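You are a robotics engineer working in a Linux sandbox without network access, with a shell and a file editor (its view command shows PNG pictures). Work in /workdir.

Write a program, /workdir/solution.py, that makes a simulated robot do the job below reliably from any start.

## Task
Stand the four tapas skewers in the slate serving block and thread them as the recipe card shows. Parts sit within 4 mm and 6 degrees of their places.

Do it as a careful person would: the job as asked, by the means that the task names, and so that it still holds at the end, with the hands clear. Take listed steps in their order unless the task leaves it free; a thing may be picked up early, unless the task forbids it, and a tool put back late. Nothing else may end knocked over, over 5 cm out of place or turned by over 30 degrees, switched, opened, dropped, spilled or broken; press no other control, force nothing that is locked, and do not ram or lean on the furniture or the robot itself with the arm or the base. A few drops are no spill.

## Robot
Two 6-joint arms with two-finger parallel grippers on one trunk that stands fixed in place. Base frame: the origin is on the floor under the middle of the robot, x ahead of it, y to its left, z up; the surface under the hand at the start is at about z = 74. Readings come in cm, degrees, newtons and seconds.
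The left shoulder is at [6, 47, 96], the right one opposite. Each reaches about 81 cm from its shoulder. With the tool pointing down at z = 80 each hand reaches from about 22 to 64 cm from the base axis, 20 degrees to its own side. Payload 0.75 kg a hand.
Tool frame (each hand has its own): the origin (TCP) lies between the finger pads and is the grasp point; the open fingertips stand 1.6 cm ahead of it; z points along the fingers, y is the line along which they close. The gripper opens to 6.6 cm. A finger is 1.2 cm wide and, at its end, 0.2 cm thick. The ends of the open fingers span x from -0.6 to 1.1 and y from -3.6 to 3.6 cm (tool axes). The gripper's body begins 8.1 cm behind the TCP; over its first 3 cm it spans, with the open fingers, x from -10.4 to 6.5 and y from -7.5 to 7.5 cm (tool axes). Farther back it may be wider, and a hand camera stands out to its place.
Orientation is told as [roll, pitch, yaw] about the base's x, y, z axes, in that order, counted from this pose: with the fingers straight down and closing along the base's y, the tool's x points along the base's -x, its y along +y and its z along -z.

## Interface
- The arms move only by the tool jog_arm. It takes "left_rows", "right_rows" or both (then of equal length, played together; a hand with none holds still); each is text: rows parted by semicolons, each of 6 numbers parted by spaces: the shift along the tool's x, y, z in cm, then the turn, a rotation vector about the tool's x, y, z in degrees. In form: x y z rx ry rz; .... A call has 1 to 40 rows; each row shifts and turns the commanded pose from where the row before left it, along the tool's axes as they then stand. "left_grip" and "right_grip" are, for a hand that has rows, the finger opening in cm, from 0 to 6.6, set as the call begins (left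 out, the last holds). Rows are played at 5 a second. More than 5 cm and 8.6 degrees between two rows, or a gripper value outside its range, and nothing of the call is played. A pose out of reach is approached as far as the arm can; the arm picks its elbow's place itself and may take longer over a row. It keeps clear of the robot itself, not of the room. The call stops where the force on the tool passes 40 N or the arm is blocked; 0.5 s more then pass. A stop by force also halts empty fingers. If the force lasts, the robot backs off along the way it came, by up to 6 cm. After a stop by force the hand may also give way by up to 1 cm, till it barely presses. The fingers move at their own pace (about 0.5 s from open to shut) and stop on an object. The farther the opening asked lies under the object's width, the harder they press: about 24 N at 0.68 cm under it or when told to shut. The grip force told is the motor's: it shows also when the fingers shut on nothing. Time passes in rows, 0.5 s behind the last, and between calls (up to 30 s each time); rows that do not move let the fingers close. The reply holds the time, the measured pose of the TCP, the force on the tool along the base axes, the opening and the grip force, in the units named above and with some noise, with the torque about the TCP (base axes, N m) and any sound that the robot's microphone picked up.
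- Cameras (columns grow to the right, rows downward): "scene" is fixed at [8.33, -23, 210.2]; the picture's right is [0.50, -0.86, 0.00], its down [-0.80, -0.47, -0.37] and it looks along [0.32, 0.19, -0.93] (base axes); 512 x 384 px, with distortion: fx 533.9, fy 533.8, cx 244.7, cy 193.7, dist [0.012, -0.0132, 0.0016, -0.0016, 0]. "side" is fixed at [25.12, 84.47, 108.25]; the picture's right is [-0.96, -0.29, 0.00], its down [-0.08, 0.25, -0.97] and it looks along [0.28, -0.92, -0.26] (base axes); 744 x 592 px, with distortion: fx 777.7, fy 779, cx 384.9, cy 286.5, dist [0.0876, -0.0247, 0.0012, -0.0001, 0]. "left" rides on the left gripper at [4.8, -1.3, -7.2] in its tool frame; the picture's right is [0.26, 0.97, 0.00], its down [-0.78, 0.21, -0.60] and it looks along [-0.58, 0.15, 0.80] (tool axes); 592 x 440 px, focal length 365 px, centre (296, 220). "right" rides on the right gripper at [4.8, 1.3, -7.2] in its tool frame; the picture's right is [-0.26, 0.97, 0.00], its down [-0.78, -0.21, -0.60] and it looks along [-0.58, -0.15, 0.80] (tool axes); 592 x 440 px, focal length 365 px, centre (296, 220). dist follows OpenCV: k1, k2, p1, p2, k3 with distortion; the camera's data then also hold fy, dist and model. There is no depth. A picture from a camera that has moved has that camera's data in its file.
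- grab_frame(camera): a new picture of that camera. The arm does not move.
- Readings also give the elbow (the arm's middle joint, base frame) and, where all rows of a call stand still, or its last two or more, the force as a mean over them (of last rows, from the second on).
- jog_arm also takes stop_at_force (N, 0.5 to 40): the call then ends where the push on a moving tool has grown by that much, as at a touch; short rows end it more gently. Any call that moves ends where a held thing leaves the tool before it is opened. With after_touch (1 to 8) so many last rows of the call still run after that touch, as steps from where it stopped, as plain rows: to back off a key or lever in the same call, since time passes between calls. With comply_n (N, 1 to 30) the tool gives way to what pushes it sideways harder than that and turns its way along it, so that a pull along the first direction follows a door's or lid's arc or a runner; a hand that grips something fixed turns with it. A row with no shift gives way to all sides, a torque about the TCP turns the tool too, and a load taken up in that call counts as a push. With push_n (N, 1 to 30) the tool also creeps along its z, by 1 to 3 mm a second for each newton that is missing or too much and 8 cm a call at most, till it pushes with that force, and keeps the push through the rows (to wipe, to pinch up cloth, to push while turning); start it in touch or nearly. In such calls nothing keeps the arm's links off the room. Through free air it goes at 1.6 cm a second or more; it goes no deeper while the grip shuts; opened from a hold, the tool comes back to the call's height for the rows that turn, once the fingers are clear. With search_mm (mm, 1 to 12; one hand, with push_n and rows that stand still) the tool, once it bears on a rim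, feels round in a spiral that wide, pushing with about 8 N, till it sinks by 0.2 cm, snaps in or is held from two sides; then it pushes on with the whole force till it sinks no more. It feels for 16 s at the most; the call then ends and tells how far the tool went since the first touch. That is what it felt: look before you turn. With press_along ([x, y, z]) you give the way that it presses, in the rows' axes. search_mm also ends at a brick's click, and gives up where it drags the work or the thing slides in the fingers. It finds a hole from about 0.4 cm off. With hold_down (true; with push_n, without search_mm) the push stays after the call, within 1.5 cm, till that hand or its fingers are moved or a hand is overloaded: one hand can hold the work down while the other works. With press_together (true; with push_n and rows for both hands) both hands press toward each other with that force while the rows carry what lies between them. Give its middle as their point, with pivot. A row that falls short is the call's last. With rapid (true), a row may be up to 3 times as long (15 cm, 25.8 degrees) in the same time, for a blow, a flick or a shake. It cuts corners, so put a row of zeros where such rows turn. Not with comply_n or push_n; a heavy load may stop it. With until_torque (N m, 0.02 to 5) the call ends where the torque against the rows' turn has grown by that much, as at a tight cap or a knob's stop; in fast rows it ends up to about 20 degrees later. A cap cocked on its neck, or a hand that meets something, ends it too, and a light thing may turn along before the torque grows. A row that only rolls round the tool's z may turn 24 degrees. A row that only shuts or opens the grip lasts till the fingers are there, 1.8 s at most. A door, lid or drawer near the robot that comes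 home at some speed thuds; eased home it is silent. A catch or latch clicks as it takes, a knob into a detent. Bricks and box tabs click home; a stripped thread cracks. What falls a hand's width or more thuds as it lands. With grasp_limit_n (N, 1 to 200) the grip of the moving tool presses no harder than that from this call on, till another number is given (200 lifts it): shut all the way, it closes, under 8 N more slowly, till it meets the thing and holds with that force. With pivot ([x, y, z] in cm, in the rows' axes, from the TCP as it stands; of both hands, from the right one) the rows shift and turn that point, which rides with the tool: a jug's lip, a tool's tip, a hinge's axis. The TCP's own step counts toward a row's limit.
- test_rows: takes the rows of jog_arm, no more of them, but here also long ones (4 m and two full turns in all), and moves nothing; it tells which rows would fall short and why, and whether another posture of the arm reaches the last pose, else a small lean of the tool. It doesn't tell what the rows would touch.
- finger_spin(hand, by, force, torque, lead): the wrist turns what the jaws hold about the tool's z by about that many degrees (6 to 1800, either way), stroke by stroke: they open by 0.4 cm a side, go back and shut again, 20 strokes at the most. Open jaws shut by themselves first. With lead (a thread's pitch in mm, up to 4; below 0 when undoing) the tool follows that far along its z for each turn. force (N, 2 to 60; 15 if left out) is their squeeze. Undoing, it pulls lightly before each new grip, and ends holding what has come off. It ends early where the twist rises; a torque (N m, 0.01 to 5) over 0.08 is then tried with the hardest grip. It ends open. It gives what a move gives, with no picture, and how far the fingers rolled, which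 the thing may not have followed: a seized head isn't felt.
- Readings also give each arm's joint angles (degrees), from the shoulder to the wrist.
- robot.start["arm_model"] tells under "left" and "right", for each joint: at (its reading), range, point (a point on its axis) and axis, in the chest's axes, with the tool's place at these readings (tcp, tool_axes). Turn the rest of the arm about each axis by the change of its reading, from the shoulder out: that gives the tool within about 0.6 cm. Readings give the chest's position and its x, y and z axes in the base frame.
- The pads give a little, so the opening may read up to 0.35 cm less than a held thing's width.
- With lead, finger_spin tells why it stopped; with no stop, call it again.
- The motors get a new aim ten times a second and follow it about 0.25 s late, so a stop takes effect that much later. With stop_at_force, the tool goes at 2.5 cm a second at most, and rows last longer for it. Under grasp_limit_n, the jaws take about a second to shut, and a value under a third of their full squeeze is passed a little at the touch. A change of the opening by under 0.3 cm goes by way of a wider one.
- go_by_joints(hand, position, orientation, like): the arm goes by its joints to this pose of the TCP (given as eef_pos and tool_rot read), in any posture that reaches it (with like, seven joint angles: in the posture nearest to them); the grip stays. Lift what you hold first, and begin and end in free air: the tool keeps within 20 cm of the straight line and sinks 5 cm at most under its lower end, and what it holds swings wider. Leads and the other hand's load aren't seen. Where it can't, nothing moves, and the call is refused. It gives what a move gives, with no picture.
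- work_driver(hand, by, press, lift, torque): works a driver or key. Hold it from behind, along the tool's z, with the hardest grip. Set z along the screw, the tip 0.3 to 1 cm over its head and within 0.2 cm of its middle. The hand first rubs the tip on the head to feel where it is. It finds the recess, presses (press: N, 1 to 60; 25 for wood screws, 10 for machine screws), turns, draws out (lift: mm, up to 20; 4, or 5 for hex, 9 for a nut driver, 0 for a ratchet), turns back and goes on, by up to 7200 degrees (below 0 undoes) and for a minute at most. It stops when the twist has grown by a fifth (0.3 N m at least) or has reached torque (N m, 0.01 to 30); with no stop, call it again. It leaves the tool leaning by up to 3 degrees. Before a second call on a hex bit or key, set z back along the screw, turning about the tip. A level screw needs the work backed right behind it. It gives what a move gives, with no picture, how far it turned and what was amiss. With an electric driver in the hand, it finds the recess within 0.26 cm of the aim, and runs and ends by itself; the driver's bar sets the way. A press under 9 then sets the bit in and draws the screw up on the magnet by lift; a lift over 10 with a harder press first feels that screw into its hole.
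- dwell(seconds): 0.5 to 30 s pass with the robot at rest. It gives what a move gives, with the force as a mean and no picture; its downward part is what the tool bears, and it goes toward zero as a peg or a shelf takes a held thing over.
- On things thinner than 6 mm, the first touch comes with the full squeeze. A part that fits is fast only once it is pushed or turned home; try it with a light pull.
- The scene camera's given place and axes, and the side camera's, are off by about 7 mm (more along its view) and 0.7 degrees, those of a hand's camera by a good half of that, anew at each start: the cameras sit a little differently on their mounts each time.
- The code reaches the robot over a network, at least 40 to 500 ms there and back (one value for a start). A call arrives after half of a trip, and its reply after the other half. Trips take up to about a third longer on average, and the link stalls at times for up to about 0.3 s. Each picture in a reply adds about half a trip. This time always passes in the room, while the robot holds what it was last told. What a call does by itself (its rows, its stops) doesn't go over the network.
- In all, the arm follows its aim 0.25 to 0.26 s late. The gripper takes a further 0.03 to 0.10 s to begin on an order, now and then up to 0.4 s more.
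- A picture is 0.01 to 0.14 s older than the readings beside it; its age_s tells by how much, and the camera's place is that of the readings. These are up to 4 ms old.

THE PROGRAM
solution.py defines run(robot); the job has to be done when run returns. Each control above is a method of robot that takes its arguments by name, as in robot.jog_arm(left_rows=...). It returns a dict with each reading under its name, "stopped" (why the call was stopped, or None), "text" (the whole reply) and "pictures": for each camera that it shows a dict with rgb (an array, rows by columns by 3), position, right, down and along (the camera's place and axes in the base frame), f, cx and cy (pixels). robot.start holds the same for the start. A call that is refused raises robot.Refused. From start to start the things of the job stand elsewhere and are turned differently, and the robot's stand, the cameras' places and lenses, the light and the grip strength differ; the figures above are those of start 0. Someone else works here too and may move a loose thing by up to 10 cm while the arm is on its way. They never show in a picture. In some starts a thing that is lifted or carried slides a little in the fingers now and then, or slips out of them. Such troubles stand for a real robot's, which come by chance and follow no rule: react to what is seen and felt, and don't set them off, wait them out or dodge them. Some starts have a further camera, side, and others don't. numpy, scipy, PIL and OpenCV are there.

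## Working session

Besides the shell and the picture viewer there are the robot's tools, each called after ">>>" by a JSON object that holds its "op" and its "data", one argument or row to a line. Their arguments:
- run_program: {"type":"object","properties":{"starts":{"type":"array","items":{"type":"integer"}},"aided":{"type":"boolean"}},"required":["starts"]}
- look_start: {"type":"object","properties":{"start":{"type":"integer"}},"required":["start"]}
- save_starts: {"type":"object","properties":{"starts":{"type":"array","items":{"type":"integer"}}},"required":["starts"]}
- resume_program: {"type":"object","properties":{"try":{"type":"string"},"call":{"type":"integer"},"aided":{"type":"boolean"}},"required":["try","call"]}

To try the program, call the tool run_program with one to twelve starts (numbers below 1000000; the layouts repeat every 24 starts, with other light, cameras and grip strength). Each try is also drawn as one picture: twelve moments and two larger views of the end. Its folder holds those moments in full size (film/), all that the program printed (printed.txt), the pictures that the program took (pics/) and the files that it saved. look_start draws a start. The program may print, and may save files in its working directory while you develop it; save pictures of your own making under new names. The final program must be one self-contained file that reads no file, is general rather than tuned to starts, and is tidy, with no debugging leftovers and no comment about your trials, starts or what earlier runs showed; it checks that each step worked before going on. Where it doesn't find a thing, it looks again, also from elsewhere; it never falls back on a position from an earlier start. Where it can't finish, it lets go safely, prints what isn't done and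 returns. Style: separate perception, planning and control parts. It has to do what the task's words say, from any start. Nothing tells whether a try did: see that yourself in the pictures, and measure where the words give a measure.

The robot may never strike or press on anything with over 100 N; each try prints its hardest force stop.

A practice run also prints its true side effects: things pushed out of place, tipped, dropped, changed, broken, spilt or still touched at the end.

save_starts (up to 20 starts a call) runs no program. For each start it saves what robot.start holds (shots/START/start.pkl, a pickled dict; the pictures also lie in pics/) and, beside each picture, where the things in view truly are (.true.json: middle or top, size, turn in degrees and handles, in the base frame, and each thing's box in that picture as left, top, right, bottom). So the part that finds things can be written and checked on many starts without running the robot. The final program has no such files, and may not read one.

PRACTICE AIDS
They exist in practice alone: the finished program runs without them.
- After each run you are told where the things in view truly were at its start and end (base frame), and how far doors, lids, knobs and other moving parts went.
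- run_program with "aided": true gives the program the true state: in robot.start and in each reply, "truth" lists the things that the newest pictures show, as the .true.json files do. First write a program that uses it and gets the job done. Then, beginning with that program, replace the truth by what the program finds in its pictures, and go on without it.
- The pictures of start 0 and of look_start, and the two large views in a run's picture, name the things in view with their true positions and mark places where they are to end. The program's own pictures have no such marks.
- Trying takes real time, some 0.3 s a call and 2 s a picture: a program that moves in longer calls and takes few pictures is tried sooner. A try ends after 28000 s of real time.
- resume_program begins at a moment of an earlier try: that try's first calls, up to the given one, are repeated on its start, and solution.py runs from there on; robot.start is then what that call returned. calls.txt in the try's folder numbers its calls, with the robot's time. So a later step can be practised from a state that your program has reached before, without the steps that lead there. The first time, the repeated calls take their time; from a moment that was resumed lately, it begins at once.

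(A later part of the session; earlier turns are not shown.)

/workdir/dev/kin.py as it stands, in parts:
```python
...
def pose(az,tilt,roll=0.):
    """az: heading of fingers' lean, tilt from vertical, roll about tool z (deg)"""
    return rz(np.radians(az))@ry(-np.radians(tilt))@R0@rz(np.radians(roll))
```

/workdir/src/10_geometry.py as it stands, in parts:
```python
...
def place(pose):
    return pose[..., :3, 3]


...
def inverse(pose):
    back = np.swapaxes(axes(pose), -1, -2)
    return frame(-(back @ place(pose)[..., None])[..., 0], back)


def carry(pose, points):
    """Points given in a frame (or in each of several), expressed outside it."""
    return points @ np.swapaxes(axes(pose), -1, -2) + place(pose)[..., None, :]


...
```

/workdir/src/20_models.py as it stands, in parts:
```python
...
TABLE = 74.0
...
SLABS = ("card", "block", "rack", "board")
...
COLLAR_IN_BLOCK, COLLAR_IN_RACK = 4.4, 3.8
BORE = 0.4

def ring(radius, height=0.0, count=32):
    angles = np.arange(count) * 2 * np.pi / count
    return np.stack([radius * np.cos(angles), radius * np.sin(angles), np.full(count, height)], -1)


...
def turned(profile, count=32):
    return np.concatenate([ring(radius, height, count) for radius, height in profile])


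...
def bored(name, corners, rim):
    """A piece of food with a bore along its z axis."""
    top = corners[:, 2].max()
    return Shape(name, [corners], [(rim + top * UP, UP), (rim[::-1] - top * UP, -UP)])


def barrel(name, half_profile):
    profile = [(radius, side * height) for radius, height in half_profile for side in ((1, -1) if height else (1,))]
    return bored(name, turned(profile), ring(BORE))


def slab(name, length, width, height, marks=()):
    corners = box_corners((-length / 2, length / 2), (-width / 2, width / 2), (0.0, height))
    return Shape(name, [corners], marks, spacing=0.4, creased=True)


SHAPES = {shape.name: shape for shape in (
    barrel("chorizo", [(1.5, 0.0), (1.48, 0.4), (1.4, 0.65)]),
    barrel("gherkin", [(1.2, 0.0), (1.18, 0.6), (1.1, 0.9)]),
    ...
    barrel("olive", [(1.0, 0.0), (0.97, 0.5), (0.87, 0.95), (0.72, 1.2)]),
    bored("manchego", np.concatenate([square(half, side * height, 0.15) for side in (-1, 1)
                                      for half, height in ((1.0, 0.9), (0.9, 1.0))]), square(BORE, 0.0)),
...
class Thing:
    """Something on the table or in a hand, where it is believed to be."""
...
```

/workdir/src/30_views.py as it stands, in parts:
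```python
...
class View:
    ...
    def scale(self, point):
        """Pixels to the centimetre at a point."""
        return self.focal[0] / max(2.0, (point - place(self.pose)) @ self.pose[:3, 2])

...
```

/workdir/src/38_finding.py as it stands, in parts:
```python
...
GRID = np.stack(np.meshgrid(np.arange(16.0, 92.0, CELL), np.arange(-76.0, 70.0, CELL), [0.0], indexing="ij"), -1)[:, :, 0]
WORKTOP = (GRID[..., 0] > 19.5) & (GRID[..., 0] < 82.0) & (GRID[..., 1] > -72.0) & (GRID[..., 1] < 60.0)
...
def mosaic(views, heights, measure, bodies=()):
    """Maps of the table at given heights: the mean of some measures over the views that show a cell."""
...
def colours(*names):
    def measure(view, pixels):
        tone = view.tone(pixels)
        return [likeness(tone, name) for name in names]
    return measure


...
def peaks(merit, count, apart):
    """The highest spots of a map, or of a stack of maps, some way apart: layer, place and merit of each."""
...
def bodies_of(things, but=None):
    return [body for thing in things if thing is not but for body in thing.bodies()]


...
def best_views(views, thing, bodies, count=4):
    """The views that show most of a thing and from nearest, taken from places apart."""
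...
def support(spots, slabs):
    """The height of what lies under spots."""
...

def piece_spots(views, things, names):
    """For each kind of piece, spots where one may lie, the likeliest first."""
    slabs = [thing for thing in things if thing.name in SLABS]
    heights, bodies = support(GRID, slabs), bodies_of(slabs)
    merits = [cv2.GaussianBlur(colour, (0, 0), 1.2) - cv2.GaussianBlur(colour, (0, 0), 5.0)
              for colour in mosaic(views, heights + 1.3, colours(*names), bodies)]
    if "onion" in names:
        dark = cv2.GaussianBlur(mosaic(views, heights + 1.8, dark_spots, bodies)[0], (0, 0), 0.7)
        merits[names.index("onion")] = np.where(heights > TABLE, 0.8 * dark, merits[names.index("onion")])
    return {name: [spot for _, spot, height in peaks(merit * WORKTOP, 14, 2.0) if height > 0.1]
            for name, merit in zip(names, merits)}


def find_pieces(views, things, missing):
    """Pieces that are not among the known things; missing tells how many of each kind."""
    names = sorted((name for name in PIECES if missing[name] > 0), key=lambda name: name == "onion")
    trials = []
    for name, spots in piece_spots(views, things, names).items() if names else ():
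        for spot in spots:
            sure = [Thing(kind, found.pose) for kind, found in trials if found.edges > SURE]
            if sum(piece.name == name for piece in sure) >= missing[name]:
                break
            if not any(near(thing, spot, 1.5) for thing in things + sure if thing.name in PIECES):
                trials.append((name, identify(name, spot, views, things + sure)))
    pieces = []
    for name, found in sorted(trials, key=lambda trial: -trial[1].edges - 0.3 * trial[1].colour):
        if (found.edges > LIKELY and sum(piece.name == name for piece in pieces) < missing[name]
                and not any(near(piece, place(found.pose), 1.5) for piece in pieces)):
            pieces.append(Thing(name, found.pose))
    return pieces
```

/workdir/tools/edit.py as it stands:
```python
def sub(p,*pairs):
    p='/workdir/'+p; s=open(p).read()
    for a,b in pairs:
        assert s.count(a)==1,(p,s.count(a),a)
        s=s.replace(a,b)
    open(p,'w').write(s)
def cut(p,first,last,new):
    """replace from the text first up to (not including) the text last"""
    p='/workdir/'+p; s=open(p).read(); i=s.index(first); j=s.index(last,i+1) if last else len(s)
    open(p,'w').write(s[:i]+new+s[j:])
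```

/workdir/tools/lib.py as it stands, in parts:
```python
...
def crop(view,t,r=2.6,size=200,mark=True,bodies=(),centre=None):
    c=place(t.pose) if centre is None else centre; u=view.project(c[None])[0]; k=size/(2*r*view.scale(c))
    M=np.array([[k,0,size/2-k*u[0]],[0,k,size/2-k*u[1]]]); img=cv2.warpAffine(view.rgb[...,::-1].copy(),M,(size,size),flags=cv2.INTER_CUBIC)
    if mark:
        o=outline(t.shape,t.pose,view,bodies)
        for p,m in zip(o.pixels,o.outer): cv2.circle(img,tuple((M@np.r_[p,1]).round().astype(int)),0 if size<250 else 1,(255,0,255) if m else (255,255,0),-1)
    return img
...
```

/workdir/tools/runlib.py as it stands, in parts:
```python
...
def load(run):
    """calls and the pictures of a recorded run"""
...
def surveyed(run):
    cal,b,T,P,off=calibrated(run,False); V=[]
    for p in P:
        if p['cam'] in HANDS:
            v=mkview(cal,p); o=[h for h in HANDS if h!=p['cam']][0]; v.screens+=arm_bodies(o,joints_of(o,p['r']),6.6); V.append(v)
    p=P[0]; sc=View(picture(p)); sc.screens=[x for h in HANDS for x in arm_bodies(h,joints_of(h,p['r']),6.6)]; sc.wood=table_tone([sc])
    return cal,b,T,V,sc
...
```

```bash
cd /workdir && cat dev/exp1.py dev/exp2.py dev/record.py tools/lib.py tools/runlib.py tools/t_find.py tools/both.sh tools/edit.py tools/build.py
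```

```text
PARK = {hand: frame((25.0, side * 42.0, 104.0), TOOL_DOWN) for hand, side in zip(HANDS, (1, -1))}
def setup(R):
    arms = {h: Arm(R, h) for h in HANDS}; cal = {h: a.calibration for h, a in arms.items()}
    for h, a in arms.items(): a.jump(PARK[h])
    scene = View(R.grab_frame(camera='scene')['pictures']['scene'])
    scene.screens = [b for h, a in arms.items() for b in arm_bodies(h, a.joints, WIDEST)]; scene.wood = table_tone([scene])
    block = Thing('block', find_slab([scene], 'block')[0][0]); card = Thing('card', find_slab([scene], 'card')[0][0])
    room = Room([block, card]); rnd = np.random.default_rng(0); views = {}
    for h, a in arms.items():
        sample = a.look(); views[h] = []
        for tool in in_order(cal[h], calibration_poses(cal[h], sample, room, block, rnd), a.joints):
            a.travel(route(cal[h], room, a.tool, tool, WIDEST), rest=2); views[h].append(a.look()); R.note('cal', h, np.degrees(a.joints), np.degrees(a.joints - cal[h].joints_for(tool)))
        a.travel(route(cal[h], room, a.tool, PARK[h], WIDEST))
    R.note(calibrate(cal, block, views))
    T = truethings(R.start['truth']); tb = [t for t in T if t.name == 'block'][0]
    if tb.pose[:3, 0] @ block.pose[:3, 0] < 0: block.pose = block.pose @ frame(rotation=about(2, np.pi))
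    off = block.pose @ inverse(tb.pose); R.note('off', twist_of(inverse(tb.pose) @ block.pose))
    for t in T: t.pose = off @ t.pose
    sk = sorted([t for t in T if t.name == 'skewer'], key=lambda t: t.pose[0, 3]); c = np.mean([place(x.pose) for x in sk], 0); c[2] = TABLE
    rack = Thing('rack', frame(c, about(2, heading_of(place(sk[-1].pose) - place(sk[0].pose)))))
    boards = [Thing('board', p) for p, m in find_slab([scene], 'board', 2)]
    return arms, cal, [block, rack, card] + boards, sk, [t for t in T if t.name in PIECES], off
def tru(R, name, near, off):
    c = [t for t in R.truth if SHORT.get(t['name']) == name]
    if not c: return None
    t = min(c, key=lambda t: np.linalg.norm(np.array(t['centre']) - near)); return (carry(off, np.array([t['centre']]))[0] - (3 * UP if name == 'skewer' else 0), t['yaw'], t['tilt'])
def st(R, a, tag, tool):
    R.note(tag, 'err', place(a.tool) - place(tool), 'rot %.2f' % np.degrees(gap(a.tool, tool)[1]), 'w', a.opening, a.squeeze, R.last.get(a.hand + '_force'))
def do(R, arms, cal, thing, others, berth, off, target=None, force=None, lean=None, drop=None):
    room = Room(others + [thing])
    opts = {h: [p for p in picks(cal[h], room, thing) if lean is None or abs(np.degrees(np.arcsin(-p.grip[0, 2])) - lean) < 3] for h in HANDS}
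    mv = direct_moves(cal, thing.name, opts, berth)
    if not mv: R.note('no move', thing.name); return False
    m = min(mv, key=cost_of); a = arms[m.hand]; p = m.pick; R.note('==', thing.name, m.hand, 'cost', m.cost, 'axis', p.grip[:3, 2])
    a.travel(route(a.calibration, room, a.tool, backed(p.tool, BACK_OFF), p.opening), **{a.hand + '_grip': p.opening}); st(R, a, 'hover', backed(p.tool, BACK_OFF))
    rel = inverse(thing.pose) @ p.tool; views = []; bodies = [b for o in others for b in o.bodies()]
    for back, search in ((3.5, 1.5), (0, .5), (None, 0)):
        views.append(a.look())
        f = fit(thing, views, leeway(1, 8 if thing.name == 'manchego' else 0, 1., .3), search, bodies); thing.pose = f.pose
        R.note(' fit', place(f.pose), '%.2f %.2f' % (f.edges, f.colour), f.doubt[3:], tru(R, thing.name, place(f.pose), off))
        tool = backed(thing.pose @ rel, back or 0.)
        if back is not None: a.glide(tool, 1., rest=2); st(R, a, ' glide', tool)
        if not back: a.align(tool); st(R, a, ' align', tool)
    a.set_fingers(0, rest=7, **({'grasp_limit_n': force} if force else {})); st(R, a, 'closed', tool)
    def inhand():
        v = a.look(); thing.pose = v.tool @ grip
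        f = fit(thing, [v], np.array([.05, .15, .05, .3, .1, .3]), .3, basis=axes(v.tool), slack=0.); g = inverse(v.tool) @ f.pose
        R.note(' held', place(g), g[:3, 2], '%.2f %.2f' % (f.edges, f.colour), f.doubt, 'w', a.opening, 'at', place(f.pose), tru(R, thing.name, place(f.pose), off)); return g
    grip = inverse(a.tool) @ thing.pose; R.note(' grip', place(grip), grip[:3, 2]); inhand()
    tool = shifted(a.tool, 3.5 * UP); a.glide(tool, .7); st(R, a, 'lift', tool); grip = inhand()
    way = placings(a.calibration, thing.name, [grip], berth)[0]; R.note(' way', way.cost, way.drop)
    goal = way.pose; at = lambda h: shifted(goal @ inverse(grip), h * UP)
    a.travel(route(a.calibration, berth.room, a.tool, shifted(at(berth.entry + 1.5), -3 * at(0)[:3, 1] * [1, 1, 0]), a.opening, Thing(thing.name, grip)), rest=2)
    views = [a.look()]; a.glide(shifted(at(berth.entry + 1), 2.5 * at(0)[:3, 1]), 1., rest=2); views.append(a.look())
    a.glide(at(berth.entry), 1., rest=2); st(R, a, 'over', at(berth.entry)); grip = inhand(); views.append(a.look())
    for v in views: v.screens += [(b, v.tool @ grip) for b in thing.shape.parts]
    block = others[0]; f = fit(block, views, leeway(.3, .5, .3, .2), .3); R.note(' block', twist_of(inverse(block.pose) @ f.pose), '%.2f' % f.edges, f.doubt[3:])
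    goal = frame(carry(f.pose @ inverse(block.pose), place(goal)[None])[0], axes(goal))
    if target is not None:
        sk = Thing('skewer', f.pose @ inverse(block.pose) @ target.pose)
        f = fit(sk, views, leeway(1.5, 0, .1, .05), .3, [b for o in others if o is not target for b in o.bodies()], reaches=(.1, .08, .06)); tip = carry(f.pose, np.array([[0, 0, SKEWER_TIP]]))[0]
        R.note(' skewer', place(f.pose) - place(sk.pose), 'tip', tip - place(goal), '%.2f' % f.edges, f.doubt, tru(R, 'skewer', place(f.pose), off))
        goal = frame([*tip[:2], goal[2, 3]], axes(goal))
    a.glide(at(berth.entry - .6), .4, rest=2); a.align(at(berth.entry - .7)); st(R, a, 'aligned', at(berth.entry - .7))
    end = (way.drop if drop is None else drop) + .1
    for h in np.linspace(berth.entry - .7, end, 4 if berth.entry - end > 4 else 3)[1:]:
        a.glide(at(h), .4, free=False); st(R, a, 'down %.1f' % h, at(h)); inhand()
    a.set_fingers(a.opening + 1.1); st(R, a, 'open', at(end)); a.glide(backed(a.tool, BACK_OFF), 1.); v = a.look()
    thing.pose = goal; f = fit(thing, [v], leeway(3, 8, .3, .2), .4); R.note(' seated', place(f.pose) - place(goal), '%.2f' % f.edges, place(goal), tru(R, thing.name, place(goal), off))
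    o = arms[[h for h in HANDS if h != a.hand][0]]
    a.travel(route(a.calibration, Room(others + [thing]), a.tool, PARK[a.hand], a.opening))
    return True
def run(robot):
    R = Recorder(robot)
    try:
        arms, cal, F, sk, P, off = setup(R); block = F[0]; done = {}; v = robot.start['left_eef_pos'][0]
        holes = sorted(BLOCK_HOLES, key=lambda x: np.linalg.norm((carry(block.pose, np.array([[x, 0, 0]]))[0] - SHOULDER['right'])[:2]))[:2][::-1]
        for k, x, force in zip(sk, holes, (None, 10)):
            others = F + [t for t in sk + P if t is not k]
            if do(R, arms, cal, k, others, Berth(block.pose @ frame((x, 0, COLLAR_IN_BLOCK)), 3.2, .3, False, Room(others)), off, force=force): done[x] = [k]
        for x, names in zip(holes, (('chorizo', 'manchego', 'olive'), ('gherkin', 'onion', 'tomato'))):
            z = COLLAR_IN_BLOCK + COLLAR_TOP
            for name, force, drop in zip(names, (10, 10, None), (None, None, 2.) if x == holes[0] else (5., None, None)):
                if x not in done: break
                for p in [p for p in P if p.name == name and not p.tilt]:
                    others = F + [t for t in sk + P if t is not p]; h = p.shape.half[2]; rise = COLLAR_IN_BLOCK + SKEWER_TIP - z - h
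                    if do(R, arms, cal, p, others, Berth(block.pose @ frame((x, 0, z + h)), rise + h + 1.2, rise - .8, name == 'manchego', Room([o for o in others if o not in done[x][1:]])), off, done[x][0], force, drop=drop):
                        z += 2 * h; done[x].append(p); break
    except Exception:
        import traceback; R.note(traceback.format_exc()); print(traceback.format_exc()[-400:])
    R.save()
PARK = {hand: frame((25.0, side * 42.0, 104.0), TOOL_DOWN) for hand, side in zip(HANDS, (1, -1))}
def run(robot):
    R = Recorder(robot)
    try:
        arms = {h: Arm(R, h) for h in HANDS}; cal = {h: a.calibration for h, a in arms.items()}
        for h, a in arms.items(): a.jump(PARK[h])
        scene = View(R.grab_frame(camera='scene')['pictures']['scene'])
        scene.screens = [b for h, a in arms.items() for b in arm_bodies(h, a.joints, WIDEST)]; scene.wood = table_tone([scene])
        block = Thing('block', find_slab([scene], 'block')[0][0]); card = Thing('card', find_slab([scene], 'card')[0][0])
        room = Room([block, card], 87.5); rnd = np.random.default_rng(0); views = {}
        for h, a in arms.items(): cal[h].sample = a.look()
        def tour(h, tools):
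            a = arms[h]; V = []
            for tool in in_order(cal[h], tools, a.joints):
                path = route(cal[h], room, a.tool, tool, WIDEST)
                if path is None: R.note('no route'); continue
                a.travel(path, rest=2); V.append(a.look())
            a.travel(route(cal[h], room, a.tool, PARK[h], WIDEST)); return V
        for h in HANDS: views[h] = tour(h, calibration_poses(cal[h], room, block, rnd))
        q = calibrate(cal, block, views); R.note(q)
        pts = np.stack(np.meshgrid(np.arange(22., 78., 3.), np.arange(-66., 56., 3.), [TABLE + 1]), -1).reshape(-1, 3)
        pts = pts[carry(inverse(card.pose), pts)[:, 0] < 0]
        wanted = np.maximum(2.5 - sum(worth(cal[h], np.array([v.tool for v in views[h]]), pts).sum(0) for h in HANDS), 0)
        poses = covering_poses(cal, room, pts, wanted, rnd)
        for h in HANDS: tour(h, poses[h])
        print({h: (round(float(q[h]), 2), len(poses[h])) for h in HANDS})
    except Exception:
        import traceback; R.note(traceback.format_exc()); print(traceback.format_exc()[-400:])
    R.save()


# ---- development only
import pickle, time
class Recorder:
    def __init__(s, robot):
        s.robot = robot; s.Refused = robot.Refused; s.start = robot.start; s.calls = []; s.notes = []; s.truth = robot.start.get('truth')
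        s.calls.append(('start', {}, s.clean(robot.start)))
    def clean(s, r):
        d = {k: v for k, v in r.items() if k != 'pictures'}
        d['pictures'] = {c: {a: b for a, b in p.items() if a != 'rgb'} for c, p in r.get('pictures', {}).items()}
        return d
    def __getattr__(s, name):
        def call(**kw):
            try: r = getattr(s.robot, name)(**kw)
            except s.Refused as e:
                s.calls.append((name, kw, str(e))); raise
            s.calls.append((name, kw, s.clean(r))); s.last = r
            if r.get('truth'): s.truth = r['truth']
            if len(s.calls) % 50 == 0: s.save()
            return r
        return call
    def note(s, *a):
        with open('notes.txt', 'a') as f: print(len(s.calls) - 1, *a, file=f)
    def save(s): pickle.dump(s.calls, open('calls.pkl', 'wb'))
np.set_printoptions(precision=2, suppress=True, linewidth=220)
SHORT={'slate serving block':'block','tapas skewer':'skewer','chorizo slice':'chorizo','manchego cube':'manchego','green olive':'olive','gherkin chunk':'gherkin','pearl onion':'onion','cherry tomato':'tomato'}
def truethings(T):
    out=[]
    for t in T:
        if t['name'] not in SHORT: continue
        n=SHORT[t['name']]; c=np.array(t['centre'],float)
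        if n=='block': c[2]-=1.7
        if n=='skewer': c[2]-=3.1
        th=Thing(n,frame(c,about(2,np.radians(t['yaw'])))); th.tilt=t['tilt']; out.append(th)
    return out
import glob,sys,pickle,json,time,os
sys.path.insert(0,'/workdir/tools')
for _f in sorted(glob.glob('/workdir/src/*.py')): exec(compile(open(_f).read(),_f,'exec'))
from mont import mont
from truth import truth
np.set_printoptions(precision=2,suppress=True,linewidth=200)
def start(s): return pickle.load(open(f'/workdir/shots/{s}/start.pkl','rb'))
def oldrun(run):
    L=pickle.load(open(run+'/log.pkl','rb')); out=[]
    files=[f for f in sorted(glob.glob(run+'/pics/*.png')) if '/000_' not in f]
    for e in L:
        if e['kind']!='pic': continue
        for c,cam in e['r']['cams'].items():
            out.append(dict(cam=c,tag=e['tag'],r=e['r'],file=files[len(out)],meta=cam))
    return out
def picture(p): return dict(p['meta'],rgb=cv2.imread(p['file'])[...,::-1])
def draw(view,things,img=None,z=1,bodies=()):
    img=cv2.resize(view.rgb[...,::-1],None,fx=z,fy=z,interpolation=cv2.INTER_CUBIC) if img is None else img
    for t in things:
        o=outline(t.shape,t.pose,view,bodies)
        for p,m in zip(o.pixels,o.outer): cv2.circle(img,tuple(((p+.5)*z-.5).round().astype(int)),1 if z>1 else 0,(255,0,255) if m else (255,255,0),-1)
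    return img
def crop(view,t,r=2.6,size=200,mark=True,bodies=(),centre=None):
    c=place(t.pose) if centre is None else centre; u=view.project(c[None])[0]; k=size/(2*r*view.scale(c))
    M=np.array([[k,0,size/2-k*u[0]],[0,k,size/2-k*u[1]]]); img=cv2.warpAffine(view.rgb[...,::-1].copy(),M,(size,size),flags=cv2.INTER_CUBIC)
    if mark:
        o=outline(t.shape,t.pose,view,bodies)
        for p,m in zip(o.pixels,o.outer): cv2.circle(img,tuple((M@np.r_[p,1]).round().astype(int)),0 if size<250 else 1,(255,0,255) if m else (255,255,0),-1)
    return img
SHORT={'slate serving block':'block','tapas skewer':'skewer','chorizo slice':'chorizo','manchego cube':'manchego','green olive':'olive','gherkin chunk':'gherkin','pearl onion':'onion','cherry tomato':'tomato'}
def truethings(T):
    out=[]
    for t in T:
        n=SHORT[t['name']]; c=np.array(t['centre'],float)
        if n=='block': c[2]-=1.7
        if n=='skewer': c[2]-=3.1
        th=Thing(n,frame(c,about(2,np.radians(t['yaw'])))); th.tilt=t['tilt']; out.append(th)
    return out
from lib import *
def load(run):
    """calls and the pictures of a recorded run"""
    C=pickle.load(open(run+'/calls.pkl','rb'))
    files=[f for f in sorted(glob.glob(run+'/pics/*.png'),key=lambda f:int(f.split('/')[-1].split('_')[0])) if '/000_' not in f]
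    P=[]; last=C[0][2]
    for k,(n,kw,r) in enumerate(C):
        if k==0 or isinstance(r,str): continue
        if 'left_eef_pos' in r: last=r
        if n=='grab_frame':
            c=kw['camera']; P.append(dict(call=k,cam=c,meta=r['pictures'][c],file=files[len(P)] if len(P)<len(files) else None,r=last,truth=r.get('truth')))
            assert P[-1]['file'] is None or c in P[-1]['file'],(P[-1]['file'],c)
    return C,P
def joints_of(h,r): return backward(h,pose_from_reading(r[h+'_eef_pos'],r[h+'_tool_rot']))
def mkview(cal,p): h=p['cam']; return cal[h].view(picture(p),joints_of(h,p['r']),min(6.6,p['r'][h+'_grip_width']))
def calibrated(run,verbose=True):
    s=int(run.split('start')[1])
    if os.path.exists(run+'/calls.pkl'):
        C,P=load(run); st=C[0][2]; sel={h:[p for p in P if p['cam']==h][1:9] for h in HANDS}
    else:
        st=start(s); P=oldrun(run); sel={h:[p for p in P if p['cam']==h and p['tag'] in ('cal','')][:12] for h in HANDS}
    cal={h:Calibration(h,inverse(pose_from_reading(st[h+'_eef_pos'],st[h+'_tool_rot']))@camera_pose(st['pictures'][h])) for h in HANDS}
    views={h:[mkview(cal,p) for p in sel[h]] for h in HANDS}
    T=truethings(truth(s%24)); b=[x for x in T if x.name=='block'][0]; true=b.pose.copy(); t=time.time()
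    q=calibrate(cal,b,views); off=b.pose@inverse(true)
    if verbose:
        print(run,q,'blk err',twist_of(inverse(true)@b.pose),'%.1f s'%(time.time()-t))
        for h in HANDS: e=cal[h].errors; print('  ',np.degrees(e[:6]),np.degrees(e[6:10]),e[10:13],np.degrees(e[13:16]),e[16:])
    for x in T:
        if x is not b: x.pose=off@x.pose
    return cal,b,T,P,off
def surveyed(run):
    cal,b,T,P,off=calibrated(run,False); V=[]
    for p in P:
        if p['cam'] in HANDS:
            v=mkview(cal,p); o=[h for h in HANDS if h!=p['cam']][0]; v.screens+=arm_bodies(o,joints_of(o,p['r']),6.6); V.append(v)
    p=P[0]; sc=View(picture(p)); sc.screens=[x for h in HANDS for x in arm_bodies(h,joints_of(h,p['r']),6.6)]; sc.wood=table_tone([sc])
    return cal,b,T,V,sc
RUNS=[f'runs/010_start{s}' for s in (1,2,6,11,13,14,15,16,19,21,22,23)]
from runlib import *
import collections
_id=identify; LOG=[]
def identify2(name,spot,views,things):
    f=_id(name,spot,views,things); LOG.append((name,f)); return f
import lib; lib.identify=identify2
for run in RUNS[int(sys.argv[1])::2]:
    cal,b,T,V,sc=surveyed(run); slabs=[Thing(*x) for x in pickle.load(open(run+'/slabs.pkl','rb'))]; t0=time.time(); LOG.clear()
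    F=find_pieces(V,slabs+[t for t in T if t.name=='skewer'],collections.Counter(PIECES*2)); line='%s %d %.0fs '%(run[-7:],len(F),time.time()-t0)
    for name,f in LOG:
        t=min(T,key=lambda t:gap(t.pose,f.pose)[0]); d=place(f.pose)-place(t.pose); got=any(p.pose is f.pose for p in F); tilt=np.degrees(tilt_of(f.pose))
        if got and t.name==name and np.abs(d).max()<.45 and f.edges>.78 and tilt<5 and not t.tilt: continue
        line+='\n    %s %s e%.2f c%.2f n%d tilt %.0f'%('GOT' if got else 'rej',name,f.edges,f.colour,f.views,tilt)+(' true %s %s tilt %d'%(t.name,d,t.tilt) if np.linalg.norm(d)<2 else ' at %s'%place(f.pose))
    print(line,flush=True)
    pickle.dump([(t.name,t.pose) for t in F],open(run+'/pieces.pkl','wb'))
export OMP_NUM_THREADS=1; cd /workdir; f=$1; shift; python3 $f 0 "$@" > /tmp/o0 2>&1 & python3 $f 1 "$@" > /tmp/o1 2>&1; wait; cat /tmp/o0 /tmp/o1
def sub(p,*pairs):
    p='/workdir/'+p; s=open(p).read()
    for a,b in pairs:
        assert s.count(a)==1,(p,s.count(a),a)
        s=s.replace(a,b)
    open(p,'w').write(s)
def cut(p,first,last,new):
    """replace from the text first up to (not including) the text last"""
    p='/workdir/'+p; s=open(p).read(); i=s.index(first); j=s.index(last,i+1) if last else len(s)
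    open(p,'w').write(s[:i]+new+s[j:])
import glob,sys
def source(extra=(),upto='99'):
    fs=[f for f in sorted(glob.glob('/workdir/src/*.py')) if f.split('/')[-1][:2]<=upto]
    return ''.join(open(f).read() for f in fs+list(extra))
if __name__=='__main__':
    open('/workdir/solution.py','w').write(source(sys.argv[1:]))
```

```bash
cd /workdir && cat > /tmp/e.py <<'EOF'
import sys; sys.path.insert(0,'/workdir/tools')
from edit import *
sub('src/20_models.py',('BORE = 0.4','BORE = 0.37'))
cut('src/20_models.py','def barrel(','def slab(','''def barrel(name, radius, end_radius, half_height, bulge):
    profile = [(radius - (radius - end_radius) * abs(share) ** bulge, share * half_height)
               for share in (-1.0, -0.75, -0.4, 0.0, 0.4, 0.75, 1.0)]
    return bored(name, turned(profile), ring(BORE))


''')
cut('src/20_models.py','    barrel("chorizo"','    bored("manchego"','''    barrel("chorizo", 1.5, 1.35, 0.63, 5.0),
    barrel("gherkin", 1.2, 1.04, 0.89, 2.0),
    barrel("onion", 1.1, 0.85, 0.95, 2.2),
    barrel("tomato", 1.35, 1.06, 1.2, 2.2),
    barrel("olive", 0.99, 0.77, 1.18, 2.8),
''')
cut('src/38_finding.py','def piece_spots(','def find_pieces(','''def open_ground(slabs):
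    """The cells of the table on which a small thing can lie."""
    ground = WORKTOP.copy()
    for slab in slabs:
        local = carry(inverse(slab.pose), GRID)
        if slab.name == "card":
            ground &= (local[..., 0] < -0.5) | (np.abs(local[..., 1]) > slab.shape.half[1] + 2.0)
    return ground


def piece_spots(views, things, names):
    """For each kind of piece, spots where one may lie, the likeliest first."""
    slabs = [thing for thing in things if thing.name in SLABS]
    heights, bodies = support(GRID, slabs), bodies_of(slabs)
    merits = [cv2.GaussianBlur(colour, (0, 0), 1.2) - cv2.GaussianBlur(colour, (0, 0), 5.0)
              for colour in mosaic(views, heights + 1.3, colours(*names), bodies)]
    maps = {name: [merit] for name, merit in zip(names, merits)}
    if "onion" in names:
        on_board = cv2.dilate(np.uint8(support(GRID, [slab for slab in slabs if slab.name == "board"]) > TABLE),
                              np.ones((5, 5)))
        dark = cv2.GaussianBlur(mosaic(views, heights + 1.8, dark_spots, bodies)[0], (0, 0), 0.7)
        maps["onion"].append(dark * on_board)
    ground = open_ground(slabs)
    return {name: [spot for height, spot in sorted(
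        ((height, spot) for merit in maps[name] for _, spot, height in peaks(merit * ground, 14, 2.0)),
        key=lambda peak: -peak[0]) if height > 0.08] for name in names}


''')
EOF
python3 /tmp/e.py && time bash tools/both.sh tools/t_find.py
```

```text
_start1 12 17s 
    GOT chorizo e0.88 c0.73 n5 tilt 46 true chorizo [ 0.06  0.11 -0.08] tilt 47
    GOT tomato e0.83 c0.56 n5 tilt 2 at [ 49.73 -38.55  76.17]
    GOT onion e0.76 c0.83 n5 tilt 1 true onion [0.03 0.08 0.04] tilt 0
    rej onion e0.66 c0.00 n4 tilt 0 true olive [ 0.06  0.24 -0.58] tilt 0
    rej onion e0.30 c0.45 n5 tilt 0 at [73.83  1.49 73.63]
    rej onion e0.44 c0.66 n5 tilt 87 at [73.6  -3.86 74.34]
    rej onion e0.17 c0.86 n5 tilt 0 true manchego [ 1.69 -0.58 -0.32] tilt 0
    rej onion e0.39 c0.65 n5 tilt 88 at [74.77  6.74 74.69]
    rej onion e0.38 c0.56 n5 tilt 50 at [73.64 -1.06 74.28]
    rej onion e0.35 c0.49 n5 tilt 39 at [73.49 11.17 74.76]
    rej onion e0.36 c0.53 n5 tilt 89 at [73.68  2.38 74.55]
    rej onion e0.41 c0.52 n5 tilt 81 at [75.04  8.66 74.14]
    rej onion e0.35 c0.53 n3 tilt 89 at [74.12 -6.06 73.57]
    rej onion e0.35 c0.46 n5 tilt 41 at [73.81 13.28 74.35]
    GOT onion e0.57 c0.82 n5 tilt 89 at [ 74.78 -23.35  74.99]
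    rej onion e0.15 c0.67 n5 tilt 0 at [ 49.4  -36.76  76.5 ]
    rej onion e0.36 c0.57 n5 tilt 50 at [72.65 -9.8  75.43]
    rej onion e0.34 c0.64 n5 tilt 88 at [ 73.33 -15.74  74.73]
    rej onion e0.75 c0.01 n5 tilt 0 true olive [-0.01  0.28 -0.69] tilt 0
_start6 12 8s 
    GOT manchego e0.79 c0.82 n5 tilt 87 true manchego [0.15 0.11 0.16] tilt 90
    GOT tomato e0.77 c0.55 n5 tilt 3 at [ 42.34 -26.61  75.09]
    rej onion e0.14 c0.89 n5 tilt 0 at [51.98 25.58 75.27]
    rej onion e0.43 c0.66 n5 tilt 87 at [65.97 40.82 75.31]
    rej onion e0.52 c0.56 n5 tilt 48 at [66.16 40.83 75.13]
    rej onion e0.16 c0.83 n5 tilt 0 at [49.83 37.17 74.92]
    rej onion e0.72 c0.86 n5 tilt 87 at [ 64.65 -28.27  74.37]
    GOT onion e0.79 c0.86 n5 tilt 89 at [68.62 28.58 74.7 ]
start13 12 19s 
    GOT chorizo e0.88 c0.73 n5 tilt 43 true chorizo [-0.1   0.01 -0.06] tilt 45
    GOT tomato e0.84 c0.68 n5 tilt 1 at [ 57.61 -17.56  75.34]
    rej onion e0.60 c0.34 n5 tilt 56 true manchego [-1.09 -0.41 -0.49] tilt 0
    rej onion e0.51 c0.30 n5 tilt 87 true manchego [ 1.12 -0.79 -0.62] tilt 0
    rej onion e0.70 c0.97 n5 tilt 83 true onion [ 0.05 -0.01  0.18] tilt 99
    rej onion e0.18 c0.87 n5 tilt 0 at [48.7  31.31 74.79]
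    rej onion e0.14 c0.71 n5 tilt 1 true chorizo [0.15 1.78 0.31] tilt 0
    rej onion e0.32 c0.57 n5 tilt 47 at [73.69 -2.17 74.03]
    rej onion e0.18 c0.53 n5 tilt 0 at [74.05 -4.7  73.42]
    rej onion e0.34 c0.48 n5 tilt 49 at [73.15 15.86 73.73]
    rej onion e0.35 c0.49 n5 tilt 86 at [73.08  6.23 74.27]
    rej onion e0.30 c0.77 n5 tilt 87 at [ 63.51 -13.85  74.93]
    rej onion e0.16 c0.79 n5 tilt 1 at [47.52 29.14 77.1 ]
    rej onion e0.74 c0.00 n1 tilt 47 true chorizo [ 0.04 -0.26 -0.53] tilt 45
    rej onion e0.66 c0.96 n5 tilt 82 true onion [ 0.03 -0.01  0.16] tilt 99
    rej onion e0.33 c0.63 n5 tilt 46 at [73.14 -1.74 74.59]
    rej onion e0.20 c0.89 n5 tilt 0 at [44.52 20.19 74.98]
    rej onion e0.18 c0.43 n5 tilt 0 at [73.69  1.45 73.41]
    rej onion e0.38 c0.90 n5 tilt 89 at [ 51.4  -42.79  74.9 ]
    rej onion e0.50 c0.88 n5 tilt 83 at [48.68 31.27 74.42]
    rej onion e0.34 c0.53 n5 tilt 49 at [73.08  3.38 74.17]
    rej onion e0.65 c0.00 n3 tilt 90 true chorizo [-0.16 -0.18  0.45] tilt 0
    GOT onion e0.84 c0.74 n5 tilt 88 at [ 66.21 -34.49  74.48]
start15 12 20s 
    GOT tomato e0.77 c0.66 n5 tilt 0 true tomato [-0.02 -0.11  0.05] tilt 0
    GOT tomato e0.78 c0.54 n5 tilt 1 at [ 39.14 -18.87  75.15]
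    rej onion e0.37 c0.22 n4 tilt 89 at [ 53.5  -12.72  73.47]
    rej onion e0.35 c0.74 n5 tilt 87 at [64.06 -6.61 74.39]
    rej onion e0.33 c0.52 n5 tilt 41 at [74.03  8.97 74.53]
    rej onion e0.35 c0.56 n5 tilt 61 at [74.02  6.36 74.29]
    rej onion e0.47 c0.24 n5 tilt 44 at [ 40.06 -19.6   73.91]
    rej onion e0.31 c0.54 n5 tilt 50 at [75.3  11.39 73.75]
    rej onion e0.33 c0.58 n5 tilt 54 at [74.43  4.55 73.48]
    rej onion e0.30 c0.67 n5 tilt 61 at [73.82  2.27 74.54]
    rej onion e0.19 c0.65 n5 tilt 1 at [74.91 12.85 74.84]
    rej onion e0.29 c0.67 n4 tilt 80 at [74.09  0.22 73.66]
    rej onion e0.66 c0.79 n5 tilt 83 at [43.8  28.36 74.45]
    rej onion e0.67 c0.86 n5 tilt 83 at [ 58.74 -15.97  74.54]
    rej onion e0.26 c0.72 n5 tilt 85 at [60.5  28.23 75.31]
    rej onion e0.75 c0.87 n5 tilt 2 true onion [ 0.08 -0.09  0.1 ] tilt 0
    rej onion e0.40 c0.57 n5 tilt 83 at [48.52 14.45 76.59]
    rej onion e0.29 c0.48 n5 tilt 44 at [75.35 14.34 73.56]
    GOT onion e0.82 c0.71 n5 tilt 86 at [ 58.76 -28.06  74.52]
start19 12 5s 
    GOT olive e0.83 c0.67 n5 tilt 89 true olive [ 0.02  0.02 -0.13] tilt 96
    GOT tomato e0.87 c0.68 n5 tilt 1 at [ 38.69 -27.18  75.12]
    GOT onion e0.76 c0.83 n5 tilt 1 true onion [-0.11 -0.03  0.11] tilt 0
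start22 11 6s 
    GOT gherkin e0.86 c0.36 n5 tilt 89 true gherkin [ 0.17 -0.1  -0.14] tilt 90
    GOT tomato e0.86 c0.64 n5 tilt 1 at [ 37.1  -20.32  75.09]
    rej onion e0.68 c0.01 n1 tilt 52 true manchego [ 0.19  0.07 -0.12] tilt 0
    rej onion e0.75 c0.00 n2 tilt 42 true manchego [ 0.17  0.16 -0.37] tilt 0
_start2 12 16s 
    GOT manchego e0.78 c0.81 n5 tilt 90 true manchego [-0.2  -0.11 -0.15] tilt 90
    GOT tomato e0.81 c0.57 n5 tilt 1 at [ 67.73 -16.35  75.23]
    rej onion e0.33 c0.05 n4 tilt 47 at [ 51.74 -10.01  74.87]
    rej onion e0.19 c0.81 n5 tilt 0 at [53.98 31.51 75.04]
    rej onion e0.30 c0.47 n5 tilt 35 at [74.52 17.53 74.41]
    rej onion e0.38 c0.68 n5 tilt 0 at [74.96  8.6  73.7 ]
    rej onion e0.29 c0.49 n5 tilt 0 at [74.96 15.96 73.87]
    rej onion e0.41 c0.67 n5 tilt 40 at [74.51  6.03 74.99]
    rej onion e0.36 c0.66 n5 tilt 38 at [74.    5.28 75.56]
    rej onion e0.36 c0.50 n5 tilt 56 at [74.09 12.85 74.78]
    rej onion e0.36 c0.53 n5 tilt 60 at [74.35 11.9  74.26]
    rej onion e0.57 c0.24 n5 tilt 87 true manchego [-1.02  0.34  0.16] tilt 0
    rej onion e0.16 c0.75 n5 tilt 0 at [54.4  43.36 75.16]
    rej onion e0.28 c0.60 n2 tilt 87 at [ 76.55 -57.88  74.79]
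    rej onion e0.29 c0.61 n5 tilt 0 at [74.8   2.18 74.  ]
    rej onion e0.47 c0.15 n5 tilt 43 true chorizo [-1.02  0.17  0.28] tilt 0
    GOT onion e0.77 c0.69 n4 tilt 50 at [76.73 20.97 74.39]
start11 12 6s 
    GOT tomato e0.88 c0.68 n5 tilt 1 at [ 37.53 -47.92  75.14]
    rej onion e0.74 c0.97 n5 tilt 79 true onion [-0.2   0.01 -0.07] tilt 81
    GOT onion e0.79 c0.96 n5 tilt 79 true onion [-0.21  0.01 -0.09] tilt 81
start14 12 8s 
    GOT chorizo e0.86 c0.78 n5 tilt 41 true chorizo [0.15 0.02 0.07] tilt 43
    GOT tomato e0.78 c0.66 n5 tilt 0 at [ 64.85 -58.98  74.93]
    rej onion e0.79 c0.21 n4 tilt 0 true manchego [-0.12 -0.21  0.29] tilt 0
    GOT onion e0.69 c0.92 n5 tilt 1 true onion [-0.16 -0.03 -0.06] tilt 0
    rej onion e0.10 c0.84 n5 tilt 0 at [49.28 -2.09 74.79]
    rej onion e0.12 c0.75 n5 tilt 0 at [51.66  9.51 75.13]
    rej onion e0.15 c0.82 n5 tilt 0 at [ 39.61 -30.24  77.39]
    rej onion e0.48 c0.86 n5 tilt 87 at [ 49.79 -41.99  74.58]
    rej onion e0.08 c0.73 n2 tilt 0 at [38.7  60.23 75.03]
    GOT onion e0.79 c0.84 n5 tilt 87 at [68.29  5.9  74.65]
start16 12 23s 
    GOT olive e0.80 c0.75 n5 tilt 82 true olive [-0.02 -0.01  0.02] tilt 96
    GOT tomato e0.85 c0.53 n5 tilt 1 at [ 38.45 -58.96  75.3 ]
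    GOT onion e0.77 c0.71 n5 tilt 1 true onion [0.01 0.   0.04] tilt 0
    GOT onion e0.74 c0.78 n5 tilt 38 at [72.74  5.96 74.89]
    rej onion e0.40 c0.56 n5 tilt 87 at [71.07  3.7  74.59]
    rej onion e0.26 c0.46 n5 tilt 55 at [71.24  1.09 73.9 ]
    rej onion e0.61 c0.01 n4 tilt 41 true gherkin [ 0.07  0.02 -0.27] tilt 0
    rej onion e0.30 c0.53 n5 tilt 40 at [71.02 -3.01 73.99]
    rej onion e0.29 c0.54 n5 tilt 37 at [70.86 -6.61 74.02]
    rej onion e0.30 c0.49 n5 tilt 52 at [71.94 -1.61 73.7 ]
    rej onion e0.38 c0.65 n5 tilt 81 at [ 69.78 -12.59  75.1 ]
    rej onion e0.35 c0.60 n5 tilt 40 at [ 69.98 -20.52  73.99]
    rej onion e0.53 c0.84 n5 tilt 88 at [57.25  1.27 74.41]
    rej onion e0.33 c0.56 n5 tilt 0 at [70.53 -8.02 74.18]
    rej onion e0.18 c0.86 n5 tilt 0 at [ 51.48 -43.18  75.08]
    rej onion e0.43 c0.65 n5 tilt 46 at [ 70.3  -15.22  74.51]
    rej onion e0.32 c0.58 n5 tilt 41 at [ 70.1  -19.2   73.92]
    rej onion e0.73 c0.79 n5 tilt 88 at [ 50.69 -55.14  74.45]
    rej onion e0.41 c0.54 n5 tilt 43 at [ 34.08 -44.81  74.73]
    rej onion e0.38 c0.40 n5 tilt 90 at [ 38.39 -56.22  74.66]
    rej onion e0.32 c0.21 n5 tilt 83 at [42.81  0.44 73.9 ]
    rej onion e0.52 c0.85 n5 tilt 89 at [57.29  1.38 74.35]
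    rej onion e0.18 c0.38 n5 tilt 0 at [48.3  -0.47 76.19]
    rej onion e0.16 c0.17 n5 tilt 0 at [46.95 14.2  73.76]
    rej onion e0.16 c0.27 n5 tilt 0 at [52.43 14.12 74.5 ]
    rej onion e0.03 c0.83 n5 tilt 0 at [ 43.84 -46.74  76.17]
    rej onion e0.20 c0.87 n4 tilt 0 at [ 35.09 -41.73  75.21]
start21 12 5s 
    GOT chorizo e0.88 c0.57 n5 tilt 46 true chorizo [ 0.27 -0.05 -0.01] tilt 47
    GOT tomato e0.86 c0.71 n5 tilt 2 at [ 52.29 -26.07  75.28]
    GOT onion e0.79 c0.92 n5 tilt 2 true onion [-0.36 -0.32  0.23] tilt 180
    GOT onion e0.81 c0.91 n5 tilt 1 true onion [-0.5  -0.09  0.12] tilt 0
start23 12 24s 
    GOT gherkin e0.76 c0.38 n5 tilt 1 true gherkin [ 0.03 -0.01 -0.07] tilt 0
    GOT tomato e0.80 c0.50 n5 tilt 2 at [62.74 -2.93 75.08]
    rej tomato e0.66 c0.39 n5 tilt 86 true tomato [ 0.13  0.06 -0.24] tilt 101
    GOT tomato e0.67 c0.46 n5 tilt 27 true tomato [ 0.26 -0.14 -0.33] tilt 101
    rej onion e0.54 c0.12 n5 tilt 41 true gherkin [-0.27 -1.04 -1.59] tilt 0
    rej onion e0.69 c0.00 n2 tilt 84 true chorizo [-0.1   0.28  0.33] tilt 0
    rej onion e0.36 c0.41 n5 tilt 53 at [74.37 11.1  74.03]
    rej onion e0.47 c0.51 n5 tilt 49 at [74.46  0.37 74.02]
    rej onion e0.74 c0.81 n5 tilt 85 at [56.1  41.45 74.52]
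    rej onion e0.23 c0.25 n5 tilt 38 at [74.51 18.58 73.54]
    GOT onion e0.73 c0.97 n5 tilt 1 true onion [0.12 0.04 0.1 ] tilt 0
    rej onion e0.36 c0.38 n5 tilt 89 at [74.15  3.29 74.  ]
    rej onion e0.35 c0.31 n5 tilt 44 at [73.53  9.46 73.91]
    rej onion e0.17 c0.84 n5 tilt 0 at [ 50.87 -32.32  75.39]
    rej onion e0.31 c0.58 n5 tilt 49 at [73.41 12.98 75.77]
    rej onion e0.41 c0.61 n5 tilt 63 at [73.08 -1.05 75.16]
    rej onion e0.33 c0.43 n5 tilt 40 at [73.8  17.22 74.86]
    rej onion e0.73 c0.80 n4 tilt 84 at [52.96 17.29 76.91]
    rej onion e0.68 c0.85 n5 tilt 86 at [46.15 23.38 74.53]
    rej onion e0.38 c0.34 n5 tilt 63 at [74.18  4.48 73.94]
    rej onion e0.53 c0.19 n4 tilt 89 true olive [-0.63  0.11 -0.4 ] tilt 0
    rej onion e0.00 c0.00 n5 tilt 0 true gherkin [ 0.1  -0.1  -0.07] tilt 0
    rej onion e0.49 c0.36 n5 tilt 38 true olive [-1.52 -0.74 -0.71] tilt 0
    rej onion e0.29 c0.25 n5 tilt 47 at [ 36.28 -38.52  73.95]
    rej onion e0.68 c0.81 n5 tilt 85 at [ 30.78 -34.95  74.4 ]
    rej onion e0.15 c0.65 n5 tilt 0 at [60.69 32.67 75.07]
    rej onion e0.73 c0.97 n5 tilt 1 true onion [0.14 0.06 0.02] tilt 0
    rej onion e0.14 c0.64 n5 tilt 0 at [ 39.44 -39.32  74.78]
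    rej onion e0.20 c0.81 n5 tilt 0 at [ 50.56 -33.17  76.31]
real	1m30.890s
user	2m53.129s
sys	0m0.926s
```

```bash
cd /workdir && cat > /tmp/v.py <<'EOF'
import sys; sys.path.insert(0,'/workdir/tools')
from runlib import *
rows=[]
for s in (1,6,16,22,23):
    run=f'runs/010_start{s}'; cal,b,T,V,sc=surveyed(run); slabs=[Thing(*x) for x in pickle.load(open(run+'/slabs.pkl','rb'))]
    h=support(GRID,slabs); dark=mosaic(V,h+1.8,dark_spots,bodies_of(slabs))[0]
    for t in T:
        if t.name=='onion' and t.pose[2,3]>75.5:
            vs=best_views(V,t,bodies_of(T+slabs,t),5); i,j=np.unravel_index(np.linalg.norm(GRID[...,:2]-place(t.pose)[:2],axis=-1).argmin(),dark.shape)
            d=np.pad(dark,30)[i:i+60,j:j+60]; print(s,place(t.pose),dark[i-1:i+2,j-1:j+2].max(),[round(v.scale(place(t.pose))) for v in vs])
            rows.append(np.hstack([crop(v,t,3,170,False) for v in vs]+[cv2.resize(np.dstack([np.uint8(d*255)]*3),(170,170),interpolation=cv2.INTER_NEAREST)]))
cv2.imwrite('view/a.png',np.vstack(rows[:6]))
EOF
OMP_NUM_THREADS=1 python3 /tmp/v.py
```

```text
1 [ 50.45 -29.29  76.1 ] 0.49387053 [13, 11, 11, 9, 9]
6 [ 51.33 -28.47  76.1 ] 0.66217065 [11, 11, 10, 9, 9]
22 [ 44.12 -21.39  76.1 ] 0.98082316 [11, 10, 9, 10, 10]
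23 [ 44.16 -28.79  76.1 ] 0.3399552 [12, 11, 10, 10, 10]
```

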